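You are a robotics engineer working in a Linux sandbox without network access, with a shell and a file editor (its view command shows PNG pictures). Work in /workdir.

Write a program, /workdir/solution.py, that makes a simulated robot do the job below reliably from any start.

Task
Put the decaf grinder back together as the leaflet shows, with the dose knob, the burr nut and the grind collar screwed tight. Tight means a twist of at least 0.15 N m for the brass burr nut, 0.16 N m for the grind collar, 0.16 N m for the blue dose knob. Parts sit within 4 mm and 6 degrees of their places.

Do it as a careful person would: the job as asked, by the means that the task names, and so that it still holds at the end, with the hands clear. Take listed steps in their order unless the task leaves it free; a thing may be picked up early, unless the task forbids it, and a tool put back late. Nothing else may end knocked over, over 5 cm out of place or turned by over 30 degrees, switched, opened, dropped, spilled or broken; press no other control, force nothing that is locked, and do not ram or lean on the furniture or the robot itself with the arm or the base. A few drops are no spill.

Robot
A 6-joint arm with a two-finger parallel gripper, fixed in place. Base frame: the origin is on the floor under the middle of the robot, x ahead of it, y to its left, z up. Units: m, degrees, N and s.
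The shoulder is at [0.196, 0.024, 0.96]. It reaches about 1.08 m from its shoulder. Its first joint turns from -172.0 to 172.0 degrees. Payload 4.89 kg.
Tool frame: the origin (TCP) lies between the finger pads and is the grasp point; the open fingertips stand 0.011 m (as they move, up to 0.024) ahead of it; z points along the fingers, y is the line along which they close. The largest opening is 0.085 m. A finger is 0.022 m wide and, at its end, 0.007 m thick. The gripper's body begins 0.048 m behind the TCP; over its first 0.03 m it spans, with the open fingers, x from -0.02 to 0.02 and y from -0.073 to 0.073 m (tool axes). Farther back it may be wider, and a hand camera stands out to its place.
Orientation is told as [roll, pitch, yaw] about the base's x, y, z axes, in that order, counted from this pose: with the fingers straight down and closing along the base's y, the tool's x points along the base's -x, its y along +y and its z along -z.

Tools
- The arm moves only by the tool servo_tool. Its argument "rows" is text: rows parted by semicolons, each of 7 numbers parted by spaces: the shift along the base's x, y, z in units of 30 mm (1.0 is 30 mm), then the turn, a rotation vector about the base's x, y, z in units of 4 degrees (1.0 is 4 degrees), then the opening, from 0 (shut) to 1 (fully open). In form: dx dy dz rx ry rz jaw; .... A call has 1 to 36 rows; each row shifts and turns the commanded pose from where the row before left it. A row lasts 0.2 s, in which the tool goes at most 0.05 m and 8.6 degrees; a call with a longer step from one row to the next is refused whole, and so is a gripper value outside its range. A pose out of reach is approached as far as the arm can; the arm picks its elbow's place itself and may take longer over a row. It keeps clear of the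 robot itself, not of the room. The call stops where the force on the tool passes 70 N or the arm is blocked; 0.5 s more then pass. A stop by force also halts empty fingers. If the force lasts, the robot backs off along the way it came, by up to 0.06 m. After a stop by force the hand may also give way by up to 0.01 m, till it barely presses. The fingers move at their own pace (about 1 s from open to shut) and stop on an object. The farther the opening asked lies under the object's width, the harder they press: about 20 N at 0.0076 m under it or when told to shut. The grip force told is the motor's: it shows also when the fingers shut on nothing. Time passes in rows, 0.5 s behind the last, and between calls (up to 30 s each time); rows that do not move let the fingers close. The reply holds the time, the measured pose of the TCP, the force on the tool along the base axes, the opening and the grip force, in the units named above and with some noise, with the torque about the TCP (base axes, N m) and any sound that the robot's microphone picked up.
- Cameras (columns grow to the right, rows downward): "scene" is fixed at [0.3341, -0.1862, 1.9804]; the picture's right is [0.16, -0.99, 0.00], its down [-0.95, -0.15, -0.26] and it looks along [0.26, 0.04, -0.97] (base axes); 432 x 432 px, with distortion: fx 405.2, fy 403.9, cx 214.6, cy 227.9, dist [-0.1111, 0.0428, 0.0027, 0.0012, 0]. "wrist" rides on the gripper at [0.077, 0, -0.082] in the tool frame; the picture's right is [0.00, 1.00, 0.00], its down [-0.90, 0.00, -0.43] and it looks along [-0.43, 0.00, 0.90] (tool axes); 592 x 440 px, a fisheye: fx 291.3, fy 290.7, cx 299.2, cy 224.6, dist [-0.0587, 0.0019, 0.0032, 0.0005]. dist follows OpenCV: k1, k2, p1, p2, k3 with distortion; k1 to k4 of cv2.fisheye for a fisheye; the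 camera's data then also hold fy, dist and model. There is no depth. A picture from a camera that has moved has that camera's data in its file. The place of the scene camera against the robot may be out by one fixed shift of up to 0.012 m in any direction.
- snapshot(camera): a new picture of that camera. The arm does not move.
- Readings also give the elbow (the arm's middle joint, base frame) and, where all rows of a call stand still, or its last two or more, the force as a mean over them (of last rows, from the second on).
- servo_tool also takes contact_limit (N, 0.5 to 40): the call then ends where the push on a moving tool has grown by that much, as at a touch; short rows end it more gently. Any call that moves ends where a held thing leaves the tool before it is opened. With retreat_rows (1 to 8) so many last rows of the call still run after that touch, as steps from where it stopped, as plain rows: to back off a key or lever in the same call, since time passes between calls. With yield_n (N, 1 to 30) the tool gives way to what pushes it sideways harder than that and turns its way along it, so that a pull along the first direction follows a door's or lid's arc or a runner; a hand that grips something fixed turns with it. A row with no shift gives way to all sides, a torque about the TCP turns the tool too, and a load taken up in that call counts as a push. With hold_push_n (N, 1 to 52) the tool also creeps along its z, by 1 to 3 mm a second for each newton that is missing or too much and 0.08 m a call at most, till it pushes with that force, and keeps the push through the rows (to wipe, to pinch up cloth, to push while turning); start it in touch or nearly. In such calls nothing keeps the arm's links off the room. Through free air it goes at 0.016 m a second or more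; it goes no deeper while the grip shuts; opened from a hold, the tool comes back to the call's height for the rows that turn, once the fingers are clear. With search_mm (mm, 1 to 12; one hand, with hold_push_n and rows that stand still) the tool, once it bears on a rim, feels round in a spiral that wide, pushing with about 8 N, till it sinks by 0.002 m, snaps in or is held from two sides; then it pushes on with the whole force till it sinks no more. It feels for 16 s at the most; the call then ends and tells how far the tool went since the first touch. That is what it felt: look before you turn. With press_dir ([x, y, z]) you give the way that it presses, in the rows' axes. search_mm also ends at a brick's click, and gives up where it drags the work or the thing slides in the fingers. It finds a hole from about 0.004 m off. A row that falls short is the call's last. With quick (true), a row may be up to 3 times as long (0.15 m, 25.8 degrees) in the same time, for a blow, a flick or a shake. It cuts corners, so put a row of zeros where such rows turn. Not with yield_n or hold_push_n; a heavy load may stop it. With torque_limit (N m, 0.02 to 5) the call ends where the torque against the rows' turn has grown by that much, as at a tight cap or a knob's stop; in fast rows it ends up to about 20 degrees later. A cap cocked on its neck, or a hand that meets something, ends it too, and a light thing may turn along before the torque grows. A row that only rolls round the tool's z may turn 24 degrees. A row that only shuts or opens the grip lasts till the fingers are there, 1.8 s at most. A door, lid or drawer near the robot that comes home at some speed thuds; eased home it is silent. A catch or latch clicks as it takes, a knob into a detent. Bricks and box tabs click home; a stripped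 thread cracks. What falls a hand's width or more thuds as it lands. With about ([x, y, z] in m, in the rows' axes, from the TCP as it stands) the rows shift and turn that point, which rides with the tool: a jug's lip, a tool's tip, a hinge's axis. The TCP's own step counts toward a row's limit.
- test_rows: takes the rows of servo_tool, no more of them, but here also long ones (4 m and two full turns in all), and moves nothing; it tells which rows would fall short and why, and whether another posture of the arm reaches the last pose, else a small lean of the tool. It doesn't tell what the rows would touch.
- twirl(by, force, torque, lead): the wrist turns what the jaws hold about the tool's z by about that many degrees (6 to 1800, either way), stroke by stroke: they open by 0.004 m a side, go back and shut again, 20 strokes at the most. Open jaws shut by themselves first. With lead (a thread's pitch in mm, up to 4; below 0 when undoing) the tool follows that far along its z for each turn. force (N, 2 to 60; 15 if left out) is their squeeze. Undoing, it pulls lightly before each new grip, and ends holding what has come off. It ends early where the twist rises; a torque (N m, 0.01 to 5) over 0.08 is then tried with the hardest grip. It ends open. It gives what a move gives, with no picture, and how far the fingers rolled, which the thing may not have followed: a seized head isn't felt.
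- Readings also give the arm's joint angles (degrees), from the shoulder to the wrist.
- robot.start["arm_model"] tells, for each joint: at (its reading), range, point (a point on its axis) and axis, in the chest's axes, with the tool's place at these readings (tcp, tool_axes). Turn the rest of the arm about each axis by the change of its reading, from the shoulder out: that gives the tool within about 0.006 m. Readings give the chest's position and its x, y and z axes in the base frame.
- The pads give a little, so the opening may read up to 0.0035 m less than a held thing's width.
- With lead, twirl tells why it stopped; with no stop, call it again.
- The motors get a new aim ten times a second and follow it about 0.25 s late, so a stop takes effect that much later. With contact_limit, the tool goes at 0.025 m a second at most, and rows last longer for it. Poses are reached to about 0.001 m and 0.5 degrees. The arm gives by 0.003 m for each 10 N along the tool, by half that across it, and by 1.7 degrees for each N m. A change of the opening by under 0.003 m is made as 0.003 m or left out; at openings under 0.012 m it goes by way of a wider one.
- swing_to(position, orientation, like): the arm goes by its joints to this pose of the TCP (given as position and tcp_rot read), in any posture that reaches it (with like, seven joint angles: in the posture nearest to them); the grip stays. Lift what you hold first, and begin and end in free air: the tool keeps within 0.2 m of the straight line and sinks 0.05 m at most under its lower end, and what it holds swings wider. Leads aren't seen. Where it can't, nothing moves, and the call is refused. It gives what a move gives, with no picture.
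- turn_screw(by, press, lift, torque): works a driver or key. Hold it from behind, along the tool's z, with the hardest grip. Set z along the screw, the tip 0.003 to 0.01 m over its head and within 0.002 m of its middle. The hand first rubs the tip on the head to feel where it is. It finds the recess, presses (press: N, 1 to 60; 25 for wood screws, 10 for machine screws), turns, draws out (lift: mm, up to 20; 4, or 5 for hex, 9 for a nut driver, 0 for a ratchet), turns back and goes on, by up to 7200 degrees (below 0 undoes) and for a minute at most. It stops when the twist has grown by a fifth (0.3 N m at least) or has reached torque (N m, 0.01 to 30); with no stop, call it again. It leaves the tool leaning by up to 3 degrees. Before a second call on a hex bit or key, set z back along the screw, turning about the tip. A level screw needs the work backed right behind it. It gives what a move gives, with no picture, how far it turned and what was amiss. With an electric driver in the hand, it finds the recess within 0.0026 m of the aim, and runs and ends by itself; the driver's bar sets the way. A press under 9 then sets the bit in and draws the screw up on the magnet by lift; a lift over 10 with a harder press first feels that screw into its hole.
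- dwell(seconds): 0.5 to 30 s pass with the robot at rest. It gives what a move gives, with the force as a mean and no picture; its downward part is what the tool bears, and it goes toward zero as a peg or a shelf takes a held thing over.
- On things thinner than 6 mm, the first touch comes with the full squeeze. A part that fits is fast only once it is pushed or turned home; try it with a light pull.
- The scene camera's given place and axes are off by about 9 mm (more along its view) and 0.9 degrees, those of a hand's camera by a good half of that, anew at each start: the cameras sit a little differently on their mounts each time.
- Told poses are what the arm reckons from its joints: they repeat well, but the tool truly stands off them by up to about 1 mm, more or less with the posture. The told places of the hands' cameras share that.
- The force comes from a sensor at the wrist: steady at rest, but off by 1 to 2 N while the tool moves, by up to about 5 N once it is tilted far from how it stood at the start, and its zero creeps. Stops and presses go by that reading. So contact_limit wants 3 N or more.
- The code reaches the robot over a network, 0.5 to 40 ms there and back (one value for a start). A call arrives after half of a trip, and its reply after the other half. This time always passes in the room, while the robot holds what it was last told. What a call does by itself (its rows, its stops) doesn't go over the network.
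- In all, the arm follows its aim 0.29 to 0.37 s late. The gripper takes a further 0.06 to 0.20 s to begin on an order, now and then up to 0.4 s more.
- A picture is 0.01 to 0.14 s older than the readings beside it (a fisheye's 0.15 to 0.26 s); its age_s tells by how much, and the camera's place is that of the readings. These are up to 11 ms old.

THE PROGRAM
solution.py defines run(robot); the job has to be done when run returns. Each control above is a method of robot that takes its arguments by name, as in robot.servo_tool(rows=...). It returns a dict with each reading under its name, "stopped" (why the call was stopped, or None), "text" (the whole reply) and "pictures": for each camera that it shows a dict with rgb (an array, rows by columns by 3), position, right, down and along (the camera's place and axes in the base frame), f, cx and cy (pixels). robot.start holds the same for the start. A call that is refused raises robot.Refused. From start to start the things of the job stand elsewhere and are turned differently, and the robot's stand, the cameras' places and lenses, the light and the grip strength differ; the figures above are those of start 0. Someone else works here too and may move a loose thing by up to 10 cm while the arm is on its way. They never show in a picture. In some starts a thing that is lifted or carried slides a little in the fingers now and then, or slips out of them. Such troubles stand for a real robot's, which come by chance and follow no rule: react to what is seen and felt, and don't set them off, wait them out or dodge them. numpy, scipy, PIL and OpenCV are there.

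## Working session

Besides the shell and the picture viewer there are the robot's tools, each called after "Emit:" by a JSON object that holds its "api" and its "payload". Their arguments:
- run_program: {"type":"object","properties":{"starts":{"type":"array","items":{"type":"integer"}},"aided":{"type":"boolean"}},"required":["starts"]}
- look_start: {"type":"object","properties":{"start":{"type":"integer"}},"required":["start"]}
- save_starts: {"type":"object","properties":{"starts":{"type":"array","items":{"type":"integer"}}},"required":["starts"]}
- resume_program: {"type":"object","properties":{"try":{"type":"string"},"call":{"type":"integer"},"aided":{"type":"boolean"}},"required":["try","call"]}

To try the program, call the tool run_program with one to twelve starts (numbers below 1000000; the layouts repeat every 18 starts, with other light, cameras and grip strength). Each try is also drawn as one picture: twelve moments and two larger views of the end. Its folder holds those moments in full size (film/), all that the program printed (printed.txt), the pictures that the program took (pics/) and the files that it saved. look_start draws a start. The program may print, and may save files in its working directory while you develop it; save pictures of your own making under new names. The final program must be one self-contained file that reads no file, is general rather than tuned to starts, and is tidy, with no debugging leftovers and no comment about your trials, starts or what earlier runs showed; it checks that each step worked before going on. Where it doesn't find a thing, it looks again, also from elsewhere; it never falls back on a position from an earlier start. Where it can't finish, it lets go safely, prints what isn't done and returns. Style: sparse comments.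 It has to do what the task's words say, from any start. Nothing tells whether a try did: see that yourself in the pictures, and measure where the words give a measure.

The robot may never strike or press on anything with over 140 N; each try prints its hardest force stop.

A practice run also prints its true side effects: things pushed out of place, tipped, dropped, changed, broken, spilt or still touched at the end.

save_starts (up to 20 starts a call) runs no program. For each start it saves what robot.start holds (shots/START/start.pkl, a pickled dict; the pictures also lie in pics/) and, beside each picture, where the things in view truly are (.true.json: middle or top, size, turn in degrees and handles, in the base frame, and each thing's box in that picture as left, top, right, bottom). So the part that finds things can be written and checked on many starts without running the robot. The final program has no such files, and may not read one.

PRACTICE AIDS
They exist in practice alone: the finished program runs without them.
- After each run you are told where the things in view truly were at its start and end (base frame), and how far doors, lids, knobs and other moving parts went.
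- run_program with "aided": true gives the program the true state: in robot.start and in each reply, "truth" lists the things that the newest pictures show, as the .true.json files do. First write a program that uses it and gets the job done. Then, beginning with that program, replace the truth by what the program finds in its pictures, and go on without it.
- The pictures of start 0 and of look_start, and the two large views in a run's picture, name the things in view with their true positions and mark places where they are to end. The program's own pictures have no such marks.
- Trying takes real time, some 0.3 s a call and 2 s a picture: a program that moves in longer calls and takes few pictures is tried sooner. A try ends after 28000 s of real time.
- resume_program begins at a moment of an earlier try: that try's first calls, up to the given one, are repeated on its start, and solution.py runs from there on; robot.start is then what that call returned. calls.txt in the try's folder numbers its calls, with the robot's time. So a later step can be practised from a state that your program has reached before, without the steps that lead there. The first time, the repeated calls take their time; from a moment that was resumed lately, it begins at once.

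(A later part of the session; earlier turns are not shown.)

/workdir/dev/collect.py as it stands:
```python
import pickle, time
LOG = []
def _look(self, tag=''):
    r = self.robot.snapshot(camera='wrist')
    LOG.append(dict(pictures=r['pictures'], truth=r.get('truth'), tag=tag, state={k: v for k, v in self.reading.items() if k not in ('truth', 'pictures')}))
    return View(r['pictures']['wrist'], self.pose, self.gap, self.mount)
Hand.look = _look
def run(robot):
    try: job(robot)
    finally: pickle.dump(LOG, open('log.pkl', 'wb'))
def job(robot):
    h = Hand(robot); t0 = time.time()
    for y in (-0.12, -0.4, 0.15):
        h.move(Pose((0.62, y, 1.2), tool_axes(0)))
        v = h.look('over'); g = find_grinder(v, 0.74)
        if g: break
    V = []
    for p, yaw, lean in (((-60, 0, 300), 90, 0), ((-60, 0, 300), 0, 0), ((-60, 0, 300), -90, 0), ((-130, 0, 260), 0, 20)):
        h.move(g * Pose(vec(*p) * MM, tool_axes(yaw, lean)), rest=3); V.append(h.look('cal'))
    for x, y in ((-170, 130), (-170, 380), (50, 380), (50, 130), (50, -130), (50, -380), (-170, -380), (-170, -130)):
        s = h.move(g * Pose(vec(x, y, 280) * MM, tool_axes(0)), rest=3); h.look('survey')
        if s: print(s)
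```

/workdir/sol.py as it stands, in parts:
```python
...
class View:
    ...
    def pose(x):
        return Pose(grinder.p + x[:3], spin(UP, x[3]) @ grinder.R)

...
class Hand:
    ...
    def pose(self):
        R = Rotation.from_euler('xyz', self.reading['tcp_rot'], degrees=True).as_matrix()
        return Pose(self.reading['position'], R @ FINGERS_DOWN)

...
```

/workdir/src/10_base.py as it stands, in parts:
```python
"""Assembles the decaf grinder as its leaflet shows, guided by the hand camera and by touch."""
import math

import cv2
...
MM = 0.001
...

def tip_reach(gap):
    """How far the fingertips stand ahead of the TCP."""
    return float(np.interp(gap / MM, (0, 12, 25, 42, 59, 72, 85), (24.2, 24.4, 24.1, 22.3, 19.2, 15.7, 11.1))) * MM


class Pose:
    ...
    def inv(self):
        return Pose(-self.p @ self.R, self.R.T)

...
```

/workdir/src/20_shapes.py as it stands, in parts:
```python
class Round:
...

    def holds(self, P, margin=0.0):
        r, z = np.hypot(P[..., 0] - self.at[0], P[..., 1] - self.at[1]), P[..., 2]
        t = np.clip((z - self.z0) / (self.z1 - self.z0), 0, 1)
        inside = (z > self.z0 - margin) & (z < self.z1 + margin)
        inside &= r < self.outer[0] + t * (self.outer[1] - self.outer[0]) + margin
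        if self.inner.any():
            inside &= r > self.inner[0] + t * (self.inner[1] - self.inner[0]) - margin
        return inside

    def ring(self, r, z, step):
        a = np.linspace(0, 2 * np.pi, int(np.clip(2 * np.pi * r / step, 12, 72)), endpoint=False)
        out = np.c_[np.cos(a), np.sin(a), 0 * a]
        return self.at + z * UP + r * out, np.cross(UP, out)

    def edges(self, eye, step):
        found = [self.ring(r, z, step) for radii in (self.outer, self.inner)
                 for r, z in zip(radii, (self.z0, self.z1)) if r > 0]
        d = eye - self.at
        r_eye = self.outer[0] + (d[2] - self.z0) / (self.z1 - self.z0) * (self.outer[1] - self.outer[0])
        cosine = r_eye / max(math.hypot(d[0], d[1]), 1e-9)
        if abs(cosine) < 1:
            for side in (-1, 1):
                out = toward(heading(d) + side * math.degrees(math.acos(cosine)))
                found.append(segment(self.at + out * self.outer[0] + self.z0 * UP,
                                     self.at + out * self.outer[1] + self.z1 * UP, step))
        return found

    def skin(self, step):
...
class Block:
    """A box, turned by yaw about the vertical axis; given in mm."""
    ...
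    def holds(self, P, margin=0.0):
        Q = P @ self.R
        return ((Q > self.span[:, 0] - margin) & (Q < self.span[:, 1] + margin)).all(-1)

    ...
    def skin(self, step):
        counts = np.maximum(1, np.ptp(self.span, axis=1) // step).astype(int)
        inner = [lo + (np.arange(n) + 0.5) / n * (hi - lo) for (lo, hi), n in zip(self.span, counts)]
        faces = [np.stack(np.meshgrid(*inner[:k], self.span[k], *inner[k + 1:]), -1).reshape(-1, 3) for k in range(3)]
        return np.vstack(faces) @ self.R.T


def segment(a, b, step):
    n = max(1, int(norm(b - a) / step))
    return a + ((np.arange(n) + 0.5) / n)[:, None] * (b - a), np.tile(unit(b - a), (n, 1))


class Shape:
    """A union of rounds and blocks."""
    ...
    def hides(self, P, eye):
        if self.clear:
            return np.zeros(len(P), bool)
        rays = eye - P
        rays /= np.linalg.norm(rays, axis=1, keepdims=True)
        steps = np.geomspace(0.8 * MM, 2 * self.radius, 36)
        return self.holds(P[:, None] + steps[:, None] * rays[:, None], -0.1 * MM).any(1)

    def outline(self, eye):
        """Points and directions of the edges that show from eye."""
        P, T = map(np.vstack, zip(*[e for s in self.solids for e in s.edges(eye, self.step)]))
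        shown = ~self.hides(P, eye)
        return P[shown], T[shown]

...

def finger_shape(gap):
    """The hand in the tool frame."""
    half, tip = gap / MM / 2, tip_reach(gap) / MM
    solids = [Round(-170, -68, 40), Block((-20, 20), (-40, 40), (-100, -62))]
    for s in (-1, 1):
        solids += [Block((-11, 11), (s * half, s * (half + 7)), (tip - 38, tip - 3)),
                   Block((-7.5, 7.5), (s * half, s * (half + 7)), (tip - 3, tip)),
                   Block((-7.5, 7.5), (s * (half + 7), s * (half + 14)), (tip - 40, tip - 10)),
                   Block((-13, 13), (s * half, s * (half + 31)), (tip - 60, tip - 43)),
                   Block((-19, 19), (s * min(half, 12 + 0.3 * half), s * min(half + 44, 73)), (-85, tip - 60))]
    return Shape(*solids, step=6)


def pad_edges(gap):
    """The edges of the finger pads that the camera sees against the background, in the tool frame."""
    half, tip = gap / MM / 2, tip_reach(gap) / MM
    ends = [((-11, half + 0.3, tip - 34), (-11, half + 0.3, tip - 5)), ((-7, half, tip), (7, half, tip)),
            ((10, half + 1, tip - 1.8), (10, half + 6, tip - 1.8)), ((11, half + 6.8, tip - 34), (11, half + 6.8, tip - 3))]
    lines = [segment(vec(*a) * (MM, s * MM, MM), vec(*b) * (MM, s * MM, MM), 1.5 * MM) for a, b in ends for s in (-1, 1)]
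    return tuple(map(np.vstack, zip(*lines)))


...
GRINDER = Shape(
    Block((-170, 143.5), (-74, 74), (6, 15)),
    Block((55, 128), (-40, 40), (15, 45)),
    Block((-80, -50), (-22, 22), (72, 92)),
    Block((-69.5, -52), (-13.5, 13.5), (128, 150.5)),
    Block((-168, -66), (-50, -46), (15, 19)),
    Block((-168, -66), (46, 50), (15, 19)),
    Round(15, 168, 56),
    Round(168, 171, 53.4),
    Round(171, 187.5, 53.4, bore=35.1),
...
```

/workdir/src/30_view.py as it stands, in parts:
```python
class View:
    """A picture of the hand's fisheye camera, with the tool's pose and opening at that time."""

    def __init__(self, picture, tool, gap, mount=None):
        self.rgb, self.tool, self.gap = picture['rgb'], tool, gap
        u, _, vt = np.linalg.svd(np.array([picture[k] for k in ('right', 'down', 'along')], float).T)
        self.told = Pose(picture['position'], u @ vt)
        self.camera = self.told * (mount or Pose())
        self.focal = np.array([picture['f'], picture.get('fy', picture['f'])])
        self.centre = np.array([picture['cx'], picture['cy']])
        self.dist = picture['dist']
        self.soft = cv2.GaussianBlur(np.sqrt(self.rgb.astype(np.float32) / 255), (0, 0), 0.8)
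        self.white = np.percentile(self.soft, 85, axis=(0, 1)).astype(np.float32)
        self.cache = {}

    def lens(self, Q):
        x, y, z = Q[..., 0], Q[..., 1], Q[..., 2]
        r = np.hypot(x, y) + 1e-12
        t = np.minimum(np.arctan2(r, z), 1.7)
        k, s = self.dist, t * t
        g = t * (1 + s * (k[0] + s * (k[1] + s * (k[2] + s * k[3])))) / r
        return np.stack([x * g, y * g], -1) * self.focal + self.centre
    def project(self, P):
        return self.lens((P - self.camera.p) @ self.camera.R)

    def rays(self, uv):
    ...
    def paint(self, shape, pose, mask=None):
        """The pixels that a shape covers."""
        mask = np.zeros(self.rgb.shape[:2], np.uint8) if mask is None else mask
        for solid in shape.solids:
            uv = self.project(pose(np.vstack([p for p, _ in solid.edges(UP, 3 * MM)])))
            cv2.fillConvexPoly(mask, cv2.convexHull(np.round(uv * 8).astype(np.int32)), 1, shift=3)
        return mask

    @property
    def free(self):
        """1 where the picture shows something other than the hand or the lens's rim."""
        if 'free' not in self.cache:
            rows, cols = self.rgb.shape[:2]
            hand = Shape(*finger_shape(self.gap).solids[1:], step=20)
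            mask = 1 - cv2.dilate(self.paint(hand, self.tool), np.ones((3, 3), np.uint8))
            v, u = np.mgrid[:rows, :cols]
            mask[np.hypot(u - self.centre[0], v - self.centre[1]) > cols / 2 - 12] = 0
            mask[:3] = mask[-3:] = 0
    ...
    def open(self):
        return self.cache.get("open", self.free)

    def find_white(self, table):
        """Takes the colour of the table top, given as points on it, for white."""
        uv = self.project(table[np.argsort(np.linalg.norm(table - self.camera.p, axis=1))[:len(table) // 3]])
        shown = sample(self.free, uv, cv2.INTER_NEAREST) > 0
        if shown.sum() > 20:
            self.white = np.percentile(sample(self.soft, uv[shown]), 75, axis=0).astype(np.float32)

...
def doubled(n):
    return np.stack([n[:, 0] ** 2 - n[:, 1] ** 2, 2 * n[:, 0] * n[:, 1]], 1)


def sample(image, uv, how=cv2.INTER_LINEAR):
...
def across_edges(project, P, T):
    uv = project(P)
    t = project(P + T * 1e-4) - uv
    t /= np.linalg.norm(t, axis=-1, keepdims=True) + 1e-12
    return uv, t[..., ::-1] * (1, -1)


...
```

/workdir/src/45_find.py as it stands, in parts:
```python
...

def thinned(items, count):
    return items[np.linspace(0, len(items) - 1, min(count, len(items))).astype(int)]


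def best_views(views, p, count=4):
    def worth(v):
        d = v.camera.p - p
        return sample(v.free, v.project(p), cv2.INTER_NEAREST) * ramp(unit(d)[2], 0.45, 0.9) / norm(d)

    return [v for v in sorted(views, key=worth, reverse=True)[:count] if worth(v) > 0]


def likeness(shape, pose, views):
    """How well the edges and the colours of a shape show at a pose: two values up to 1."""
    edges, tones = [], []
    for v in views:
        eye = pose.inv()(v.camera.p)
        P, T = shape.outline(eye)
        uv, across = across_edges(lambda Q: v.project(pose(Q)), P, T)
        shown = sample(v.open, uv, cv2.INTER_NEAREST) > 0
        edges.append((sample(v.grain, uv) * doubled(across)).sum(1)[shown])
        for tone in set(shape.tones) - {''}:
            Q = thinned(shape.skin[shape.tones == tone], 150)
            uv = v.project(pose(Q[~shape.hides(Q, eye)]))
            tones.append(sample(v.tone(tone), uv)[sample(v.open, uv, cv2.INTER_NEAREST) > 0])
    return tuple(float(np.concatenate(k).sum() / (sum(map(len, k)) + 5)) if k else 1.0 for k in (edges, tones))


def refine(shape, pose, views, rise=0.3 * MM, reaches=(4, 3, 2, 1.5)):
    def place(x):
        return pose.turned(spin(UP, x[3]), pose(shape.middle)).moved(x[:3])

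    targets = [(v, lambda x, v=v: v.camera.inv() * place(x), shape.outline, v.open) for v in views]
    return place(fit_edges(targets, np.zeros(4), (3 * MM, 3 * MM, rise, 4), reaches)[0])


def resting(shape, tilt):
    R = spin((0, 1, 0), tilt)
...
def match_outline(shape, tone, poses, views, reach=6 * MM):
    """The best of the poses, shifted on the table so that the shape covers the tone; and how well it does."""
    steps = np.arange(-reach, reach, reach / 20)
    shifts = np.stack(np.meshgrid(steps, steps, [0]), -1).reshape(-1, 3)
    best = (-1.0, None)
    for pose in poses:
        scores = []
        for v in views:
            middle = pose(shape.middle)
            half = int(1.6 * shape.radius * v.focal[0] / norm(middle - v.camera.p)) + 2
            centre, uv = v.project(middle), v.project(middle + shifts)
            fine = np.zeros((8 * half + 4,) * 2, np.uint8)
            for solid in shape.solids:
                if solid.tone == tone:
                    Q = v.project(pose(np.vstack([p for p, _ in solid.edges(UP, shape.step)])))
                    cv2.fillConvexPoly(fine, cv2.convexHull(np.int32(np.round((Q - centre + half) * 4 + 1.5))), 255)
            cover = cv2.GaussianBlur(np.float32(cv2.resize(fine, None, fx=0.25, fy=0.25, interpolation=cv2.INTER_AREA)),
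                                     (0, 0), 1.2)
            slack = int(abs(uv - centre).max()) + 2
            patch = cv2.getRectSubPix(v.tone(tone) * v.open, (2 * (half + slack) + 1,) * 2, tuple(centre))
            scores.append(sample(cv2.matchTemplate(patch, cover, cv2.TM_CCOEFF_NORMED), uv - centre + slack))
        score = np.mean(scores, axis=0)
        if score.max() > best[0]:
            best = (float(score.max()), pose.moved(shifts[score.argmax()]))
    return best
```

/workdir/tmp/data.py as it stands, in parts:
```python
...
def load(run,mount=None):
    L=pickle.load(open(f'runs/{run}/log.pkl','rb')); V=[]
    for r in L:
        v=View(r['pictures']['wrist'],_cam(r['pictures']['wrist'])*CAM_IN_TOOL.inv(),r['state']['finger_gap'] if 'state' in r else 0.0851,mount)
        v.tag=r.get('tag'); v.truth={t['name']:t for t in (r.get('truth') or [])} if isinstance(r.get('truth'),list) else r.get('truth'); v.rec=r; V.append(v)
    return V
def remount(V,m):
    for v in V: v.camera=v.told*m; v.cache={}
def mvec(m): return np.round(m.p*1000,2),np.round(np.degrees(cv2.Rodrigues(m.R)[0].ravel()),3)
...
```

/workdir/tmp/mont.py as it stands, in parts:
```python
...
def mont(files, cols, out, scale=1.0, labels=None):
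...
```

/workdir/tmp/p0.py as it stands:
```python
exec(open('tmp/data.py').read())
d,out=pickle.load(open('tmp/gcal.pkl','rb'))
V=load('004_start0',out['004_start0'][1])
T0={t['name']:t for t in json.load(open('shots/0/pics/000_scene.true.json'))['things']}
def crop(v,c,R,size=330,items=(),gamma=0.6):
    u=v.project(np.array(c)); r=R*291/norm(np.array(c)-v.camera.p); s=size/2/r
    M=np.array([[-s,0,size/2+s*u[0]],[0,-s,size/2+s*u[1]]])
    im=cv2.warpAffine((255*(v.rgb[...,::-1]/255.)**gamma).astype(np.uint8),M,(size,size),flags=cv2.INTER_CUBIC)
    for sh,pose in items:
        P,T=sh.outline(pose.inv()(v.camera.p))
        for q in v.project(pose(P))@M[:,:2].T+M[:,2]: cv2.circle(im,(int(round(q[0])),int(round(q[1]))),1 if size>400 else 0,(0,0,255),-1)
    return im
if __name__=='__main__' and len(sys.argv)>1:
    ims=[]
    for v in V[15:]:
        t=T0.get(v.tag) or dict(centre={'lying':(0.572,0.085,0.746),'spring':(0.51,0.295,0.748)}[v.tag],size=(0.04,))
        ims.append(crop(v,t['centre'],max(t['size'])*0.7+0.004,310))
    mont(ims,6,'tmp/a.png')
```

View /workdir/tmp/a.png

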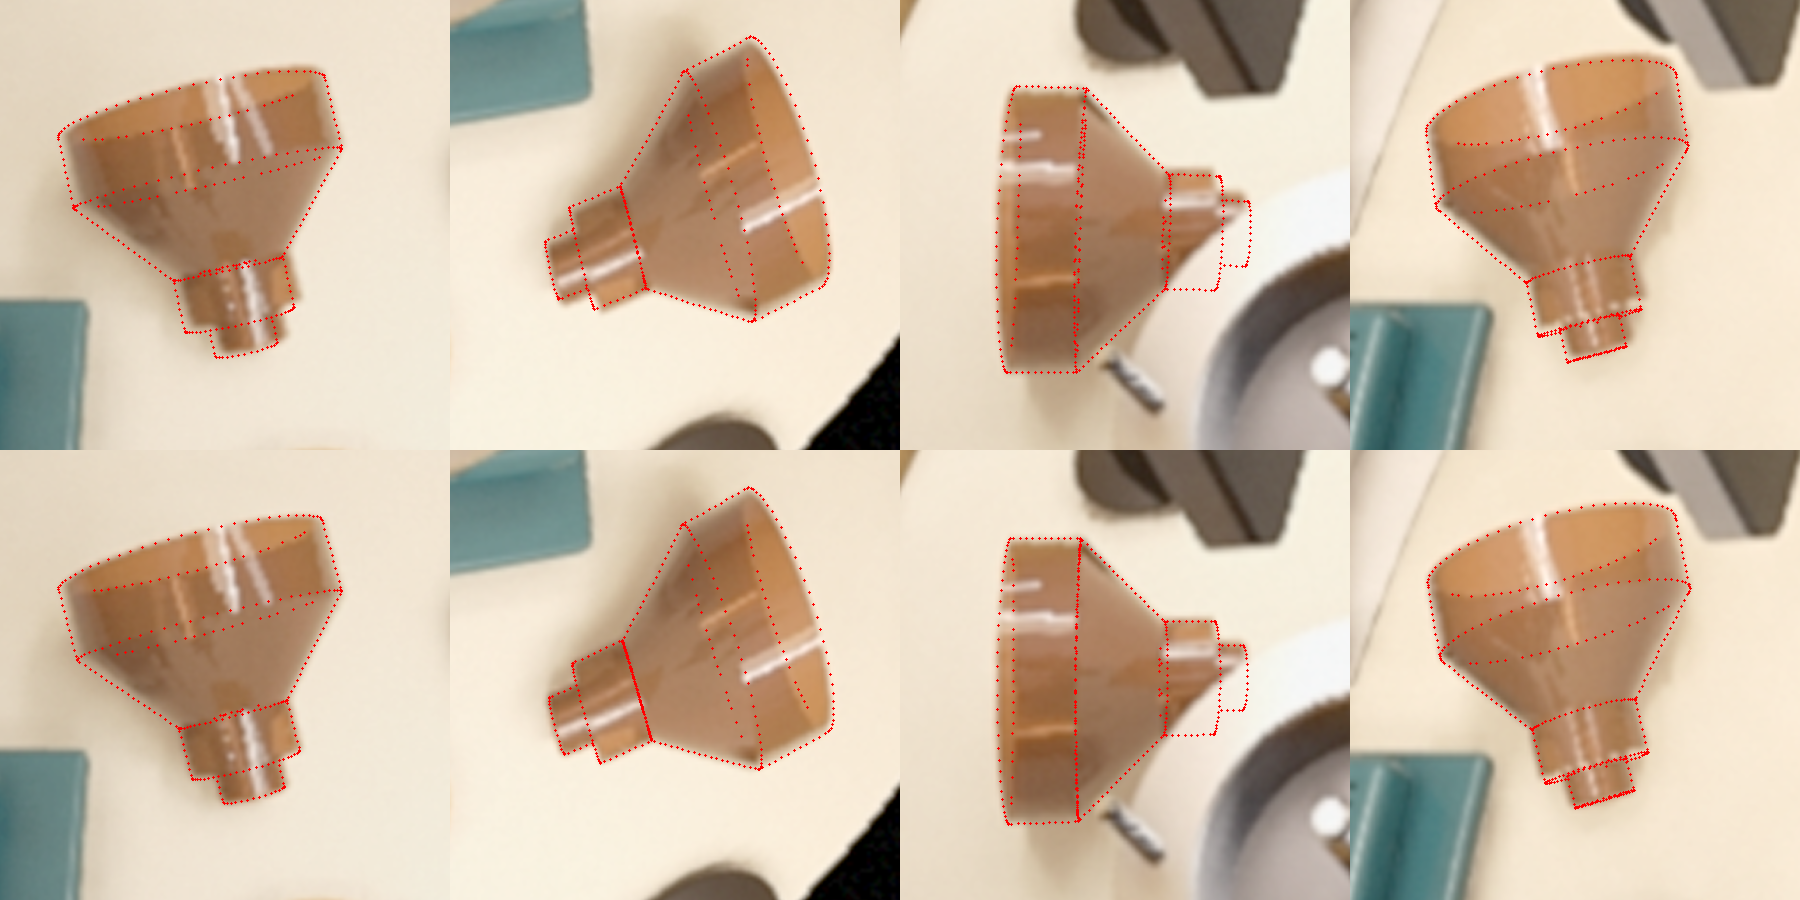

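```bash
cd /workdir; python3 - <<'E'
s=open('src/10_base.py').read()
s=s.replace("import math\n","import functools\nimport itertools\nimport math\n")
s=s.replace('''def tip_reach(gap):''','''def thinned(items, count):
    return items[np.linspace(0, len(items) - 1, min(count, len(items))).astype(int)]


def tip_reach(gap):''')
open('src/10_base.py','w').write(s)

s=open('src/20_shapes.py').read()
a=s.index("    def holds(self, P, margin=0.0):\n        r, z"); b=s.index("    def ring(")
s=s[:a]+'''    def distance(self, P):
        r, z = np.hypot(P[..., 0] - self.at[0], P[..., 1] - self.at[1]), P[..., 2]
        t = np.clip((z - self.z0) / (self.z1 - self.z0), 0, 1)
        side = r - self.outer[0] - t * (self.outer[1] - self.outer[0])
        if self.inner.any():
            side = np.maximum(side, self.inner[0] + t * (self.inner[1] - self.inner[0]) - r)
        return signed_length(side, np.maximum(self.z0 - z, z - self.z1))

'''+s[b:]
a=s.index("    def holds(self, P, margin=0.0):\n        Q = P"); b=s.index("    def edges(self, eye, step):\n        found = []\n        for k")
s=s[:a]+'''    def distance(self, P):
        Q = abs(P @ self.R - self.span.mean(1)) - np.ptp(self.span, axis=1) / 2
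        return signed_length(signed_length(Q[..., 0], Q[..., 1]), Q[..., 2])

'''+s[b:]
s=s.replace('''def segment(a, b, step):''','''def signed_length(a, b):
    return np.where((a > 0) & (b > 0), np.sqrt(a * a + b * b), np.maximum(a, b))


def segment(a, b, step):''')
s=s.replace('''    def holds(self, P, margin=0.0):
        return np.any([s.holds(P, margin) for s in self.solids], axis=0)

    def hides(self, P, eye):''','''    def distance(self, P):
        return functools.reduce(np.minimum, (s.distance(P) for s in self.solids))

    def hides(self, P, eye, margin=-0.1 * MM):''')
s=s.replace('''        steps = np.geomspace(0.8 * MM, 2 * self.radius, 36)
        return self.holds(P[:, None] + steps[:, None] * rays[:, None], -0.1 * MM).any(1)''','''        steps = np.geomspace(0.8 * MM, 2 * self.radius, 36)
        return (self.distance(np.float32(P[:, None] + steps[:, None] * rays[:, None])) < margin).any(1)''')
a=s.index("def finger_shape"); b=s.index("def pad_edges")
s=s[:a]+'''@functools.cache
def finger_shape(gap_mm):
    """The gripper's fingers and links in the tool frame."""
    half, tip = gap_mm / 2, tip_reach(gap_mm * MM) / MM
    solids = [Block((-20, 20), (-40, 40), (-100, -62))]
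    for s in (-1, 1):
        solids += [Block((-11, 11), (s * half, s * (half + 7)), (tip - 38, tip - 0.7)),
                   Block((-7.5, 7.5), (s * (half + 7), s * (half + 12)), (tip - 43, tip - 9)),
                   Block((-13, 13), (s * half, s * (half + 31)), (tip - 60, tip - 43)),
                   Block((-19, 19), (s * min(half, 12 + 0.3 * half), s * min(half + 44, 73)), (-85, tip - 60))]
    return Shape(*solids, step=5)


@functools.cache
def hand_balls(gap_mm):
    """Centres and radii of balls that cover the hand with its camera, in the tool frame."""
    fingers = finger_shape(gap_mm)
    points = np.vstack([fingers.corners, fingers.skin[fingers.skin[:, 2] > -20 * MM]])
    balls = np.array([(85, 0, -93, 25), (60, 0, -105, 25), (-50, 0, -95, 27), (0, 0, -100, 42), (0, 0, -130, 45)]) * MM
    return np.vstack([points, balls[:, :3]]), np.r_[np.zeros(len(points)), balls[:, 3]]


'''+s[b:]
s=s.replace('''    Block((-168, -66), (46, 50), (15, 19)),
''','''    Block((-168, -66), (46, 50), (15, 19)),
    *[Block((-150, -45), (s * 27, s * 33), (52, 58)) for s in (-1, 1)],
''')
s+='''LEAFLET_ROOM = Shape(*[Block((135 + 0.33 * z, 350), (60, 640), (z, z + 46)) for z in range(0, 275, 46)], step=60)
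'''
open('src/20_shapes.py','w').write(s)

s=open('src/30_view.py').read()
a=s.index("    @property\n    def free(self):"); b=s.index("    def find_white")
s=s[:a]+s[b:]
s=s.replace('''        self.cache = {}

''','''        self.cache = {}
        rows, cols = self.rgb.shape[:2]
        v, u = np.mgrid[:rows, :cols]
        self.frame = np.uint8((np.hypot(u - self.centre[0], v - self.centre[1]) < cols / 2 - 12) & (v > 2) & (v < rows - 3))
        hand = self.paint(finger_shape(round(gap / MM)), tool)
        self.free = self.open = self.frame * (1 - cv2.dilate(hand, np.ones((5, 5), np.uint8)))

''',1)
s=s.replace('''    """A picture of the hand's fisheye camera, with the tool's pose and opening at that time."""

    def __init__(self, picture, tool, gap, mount=None):
        self.rgb, self.tool, self.gap = picture['rgb'], tool, gap
        u, _, vt = np.linalg.svd(np.array([picture[k] for k in ('right', 'down', 'along')], float).T)
        self.told = Pose(picture['position'], u @ vt)
        self.camera = self.told * (mount or Pose())
''','''    """A picture of the hand's fisheye camera.

    Its masks mark the pixels within the lens's rim (frame), those clear of the hand as well (free),
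    and those that no known thing covers either (open).
    """

    def __init__(self, picture, tool, gap, mount):
        self.rgb, self.tool, self.gap = picture['rgb'], tool, gap
        self.told = told_camera(picture)
        self.camera = self.told * mount
''')
s='''def told_camera(picture):
    u, _, vt = np.linalg.svd(np.array([picture[k] for k in ('right', 'down', 'along')], float).T)
    return Pose(picture['position'], u @ vt)


'''+s
open('src/30_view.py','w').write(s)

s=open('src/45_find.py').read()
a=s.index("def thinned"); b=s.index("def best_views")
s=s[:a]+s[b:]
a=s.index("def likeness"); b=s.index("def refine")
s=s[:a]+'''def likeness(shape, pose, views):
    """How well the edges and the colours of a shape show at a pose, up to 1."""
    edges, rims, tones = [], [], []
    for v in views:
        eye = pose.inv()(v.camera.p)
        P, T = shape.outline(eye)
        uv, across = across_edges(lambda Q: v.project(pose(Q)), P, T)
        shown = sample(v.open, uv, cv2.INTER_NEAREST) > 0
        cover = v.paint(shape, pose)
        rim = sample(cover, uv + 2 * across, cv2.INTER_NEAREST) != sample(cover, uv - 2 * across, cv2.INTER_NEAREST)
        strength = (sample(v.grain, uv) * doubled(across)).sum(1)
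        edges.append(strength[shown])
        rims.append(strength[shown & rim])
        for tone in sorted(set(shape.tones) - {''}):
            Q = thinned(shape.skin[shape.tones == tone], 150)
            uv = v.project(pose(Q[~shape.hides(Q, eye)]))
            tones.append(sample(v.tone(tone), uv)[sample(v.open, uv, cv2.INTER_NEAREST) > 0])

    def mean(lists):
        return float(sum(k.sum() for k in lists) / (sum(map(len, lists)) + 8))

    return (mean(edges) + mean(rims)) / 2 * (min(mean(tones) / 0.45, 1) if tones else 1)


'''+s[b:]
s=s.replace("(0, 0), 1.2)\n            slack","(0, 0), 1.8)\n            slack").replace("uv - centre + slack))","uv - centre + slack,\n                                 cv2.INTER_CUBIC))")
open('src/45_find.py','w').write(s)

s=open('tmp/data.py').read()
s=s.replace("else 0.0851,mount)","else 0.0851,mount or Pose())").replace("def remount(V,m):\n    for v in V: v.camera=v.told*m; v.cache={}","def remount(V,m):\n    for v in V: v.__init__(v.rec['pictures']['wrist'],v.tool,v.gap,m)")
open('tmp/data.py','w').write(s)
E
cat > tmp/g3.py <<'E'
exec(open('tmp/p0.py').read())
from scipy.optimize import least_squares
g=out['004_start0'][0]
ims=[]
for i in (12,13,14):
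    ims.append(crop(V[i],g((-0.11,0,0.05)),0.09,620,[(GRINDER,g)],0.5))
mont(ims,3,'tmp/a.png')
E
python3 build.py dev/collect.py; python3 tmp/g3.py
```

```text
(no output)
```

View /workdir/tmp/a.png

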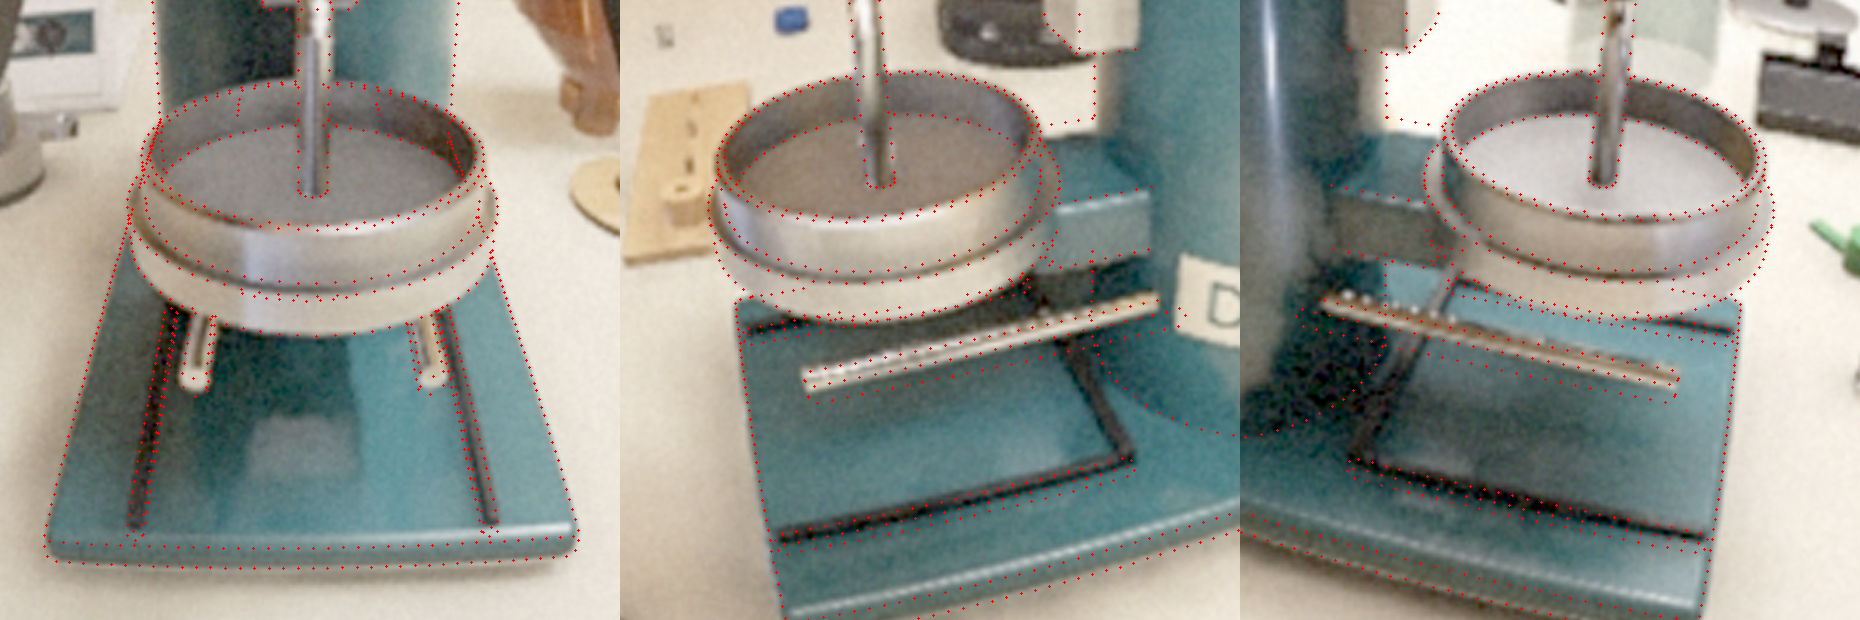

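```bash
cd /workdir && ls && wc -l src/* && cat build.py
```

```text
build.py
dev
lib0.py
main_leaf.py
main_m.py
main_survey.py
main_t.py
pics
runs
shots
sol.py
solution.py
src
start0
tmp
  100 src/10_base.py
  178 src/20_shapes.py
   33 src/25_parts.py
  186 src/30_view.py
   49 src/40_grinder.py
  124 src/45_find.py
   83 src/50_hand.py
  753 total
import sys, glob
parts = [open(f).read().strip('\n') for f in sorted(glob.glob('src/*.py'))] + [open(f).read().strip('\n') for f in sys.argv[1:]]
open('solution.py', 'w').write('\n\n\n'.join(parts) + '\n')
open('sol.py', 'w').write('\n\n\n'.join(open(f).read().strip('\n') for f in sorted(glob.glob('src/*.py'))) + '\n')
```

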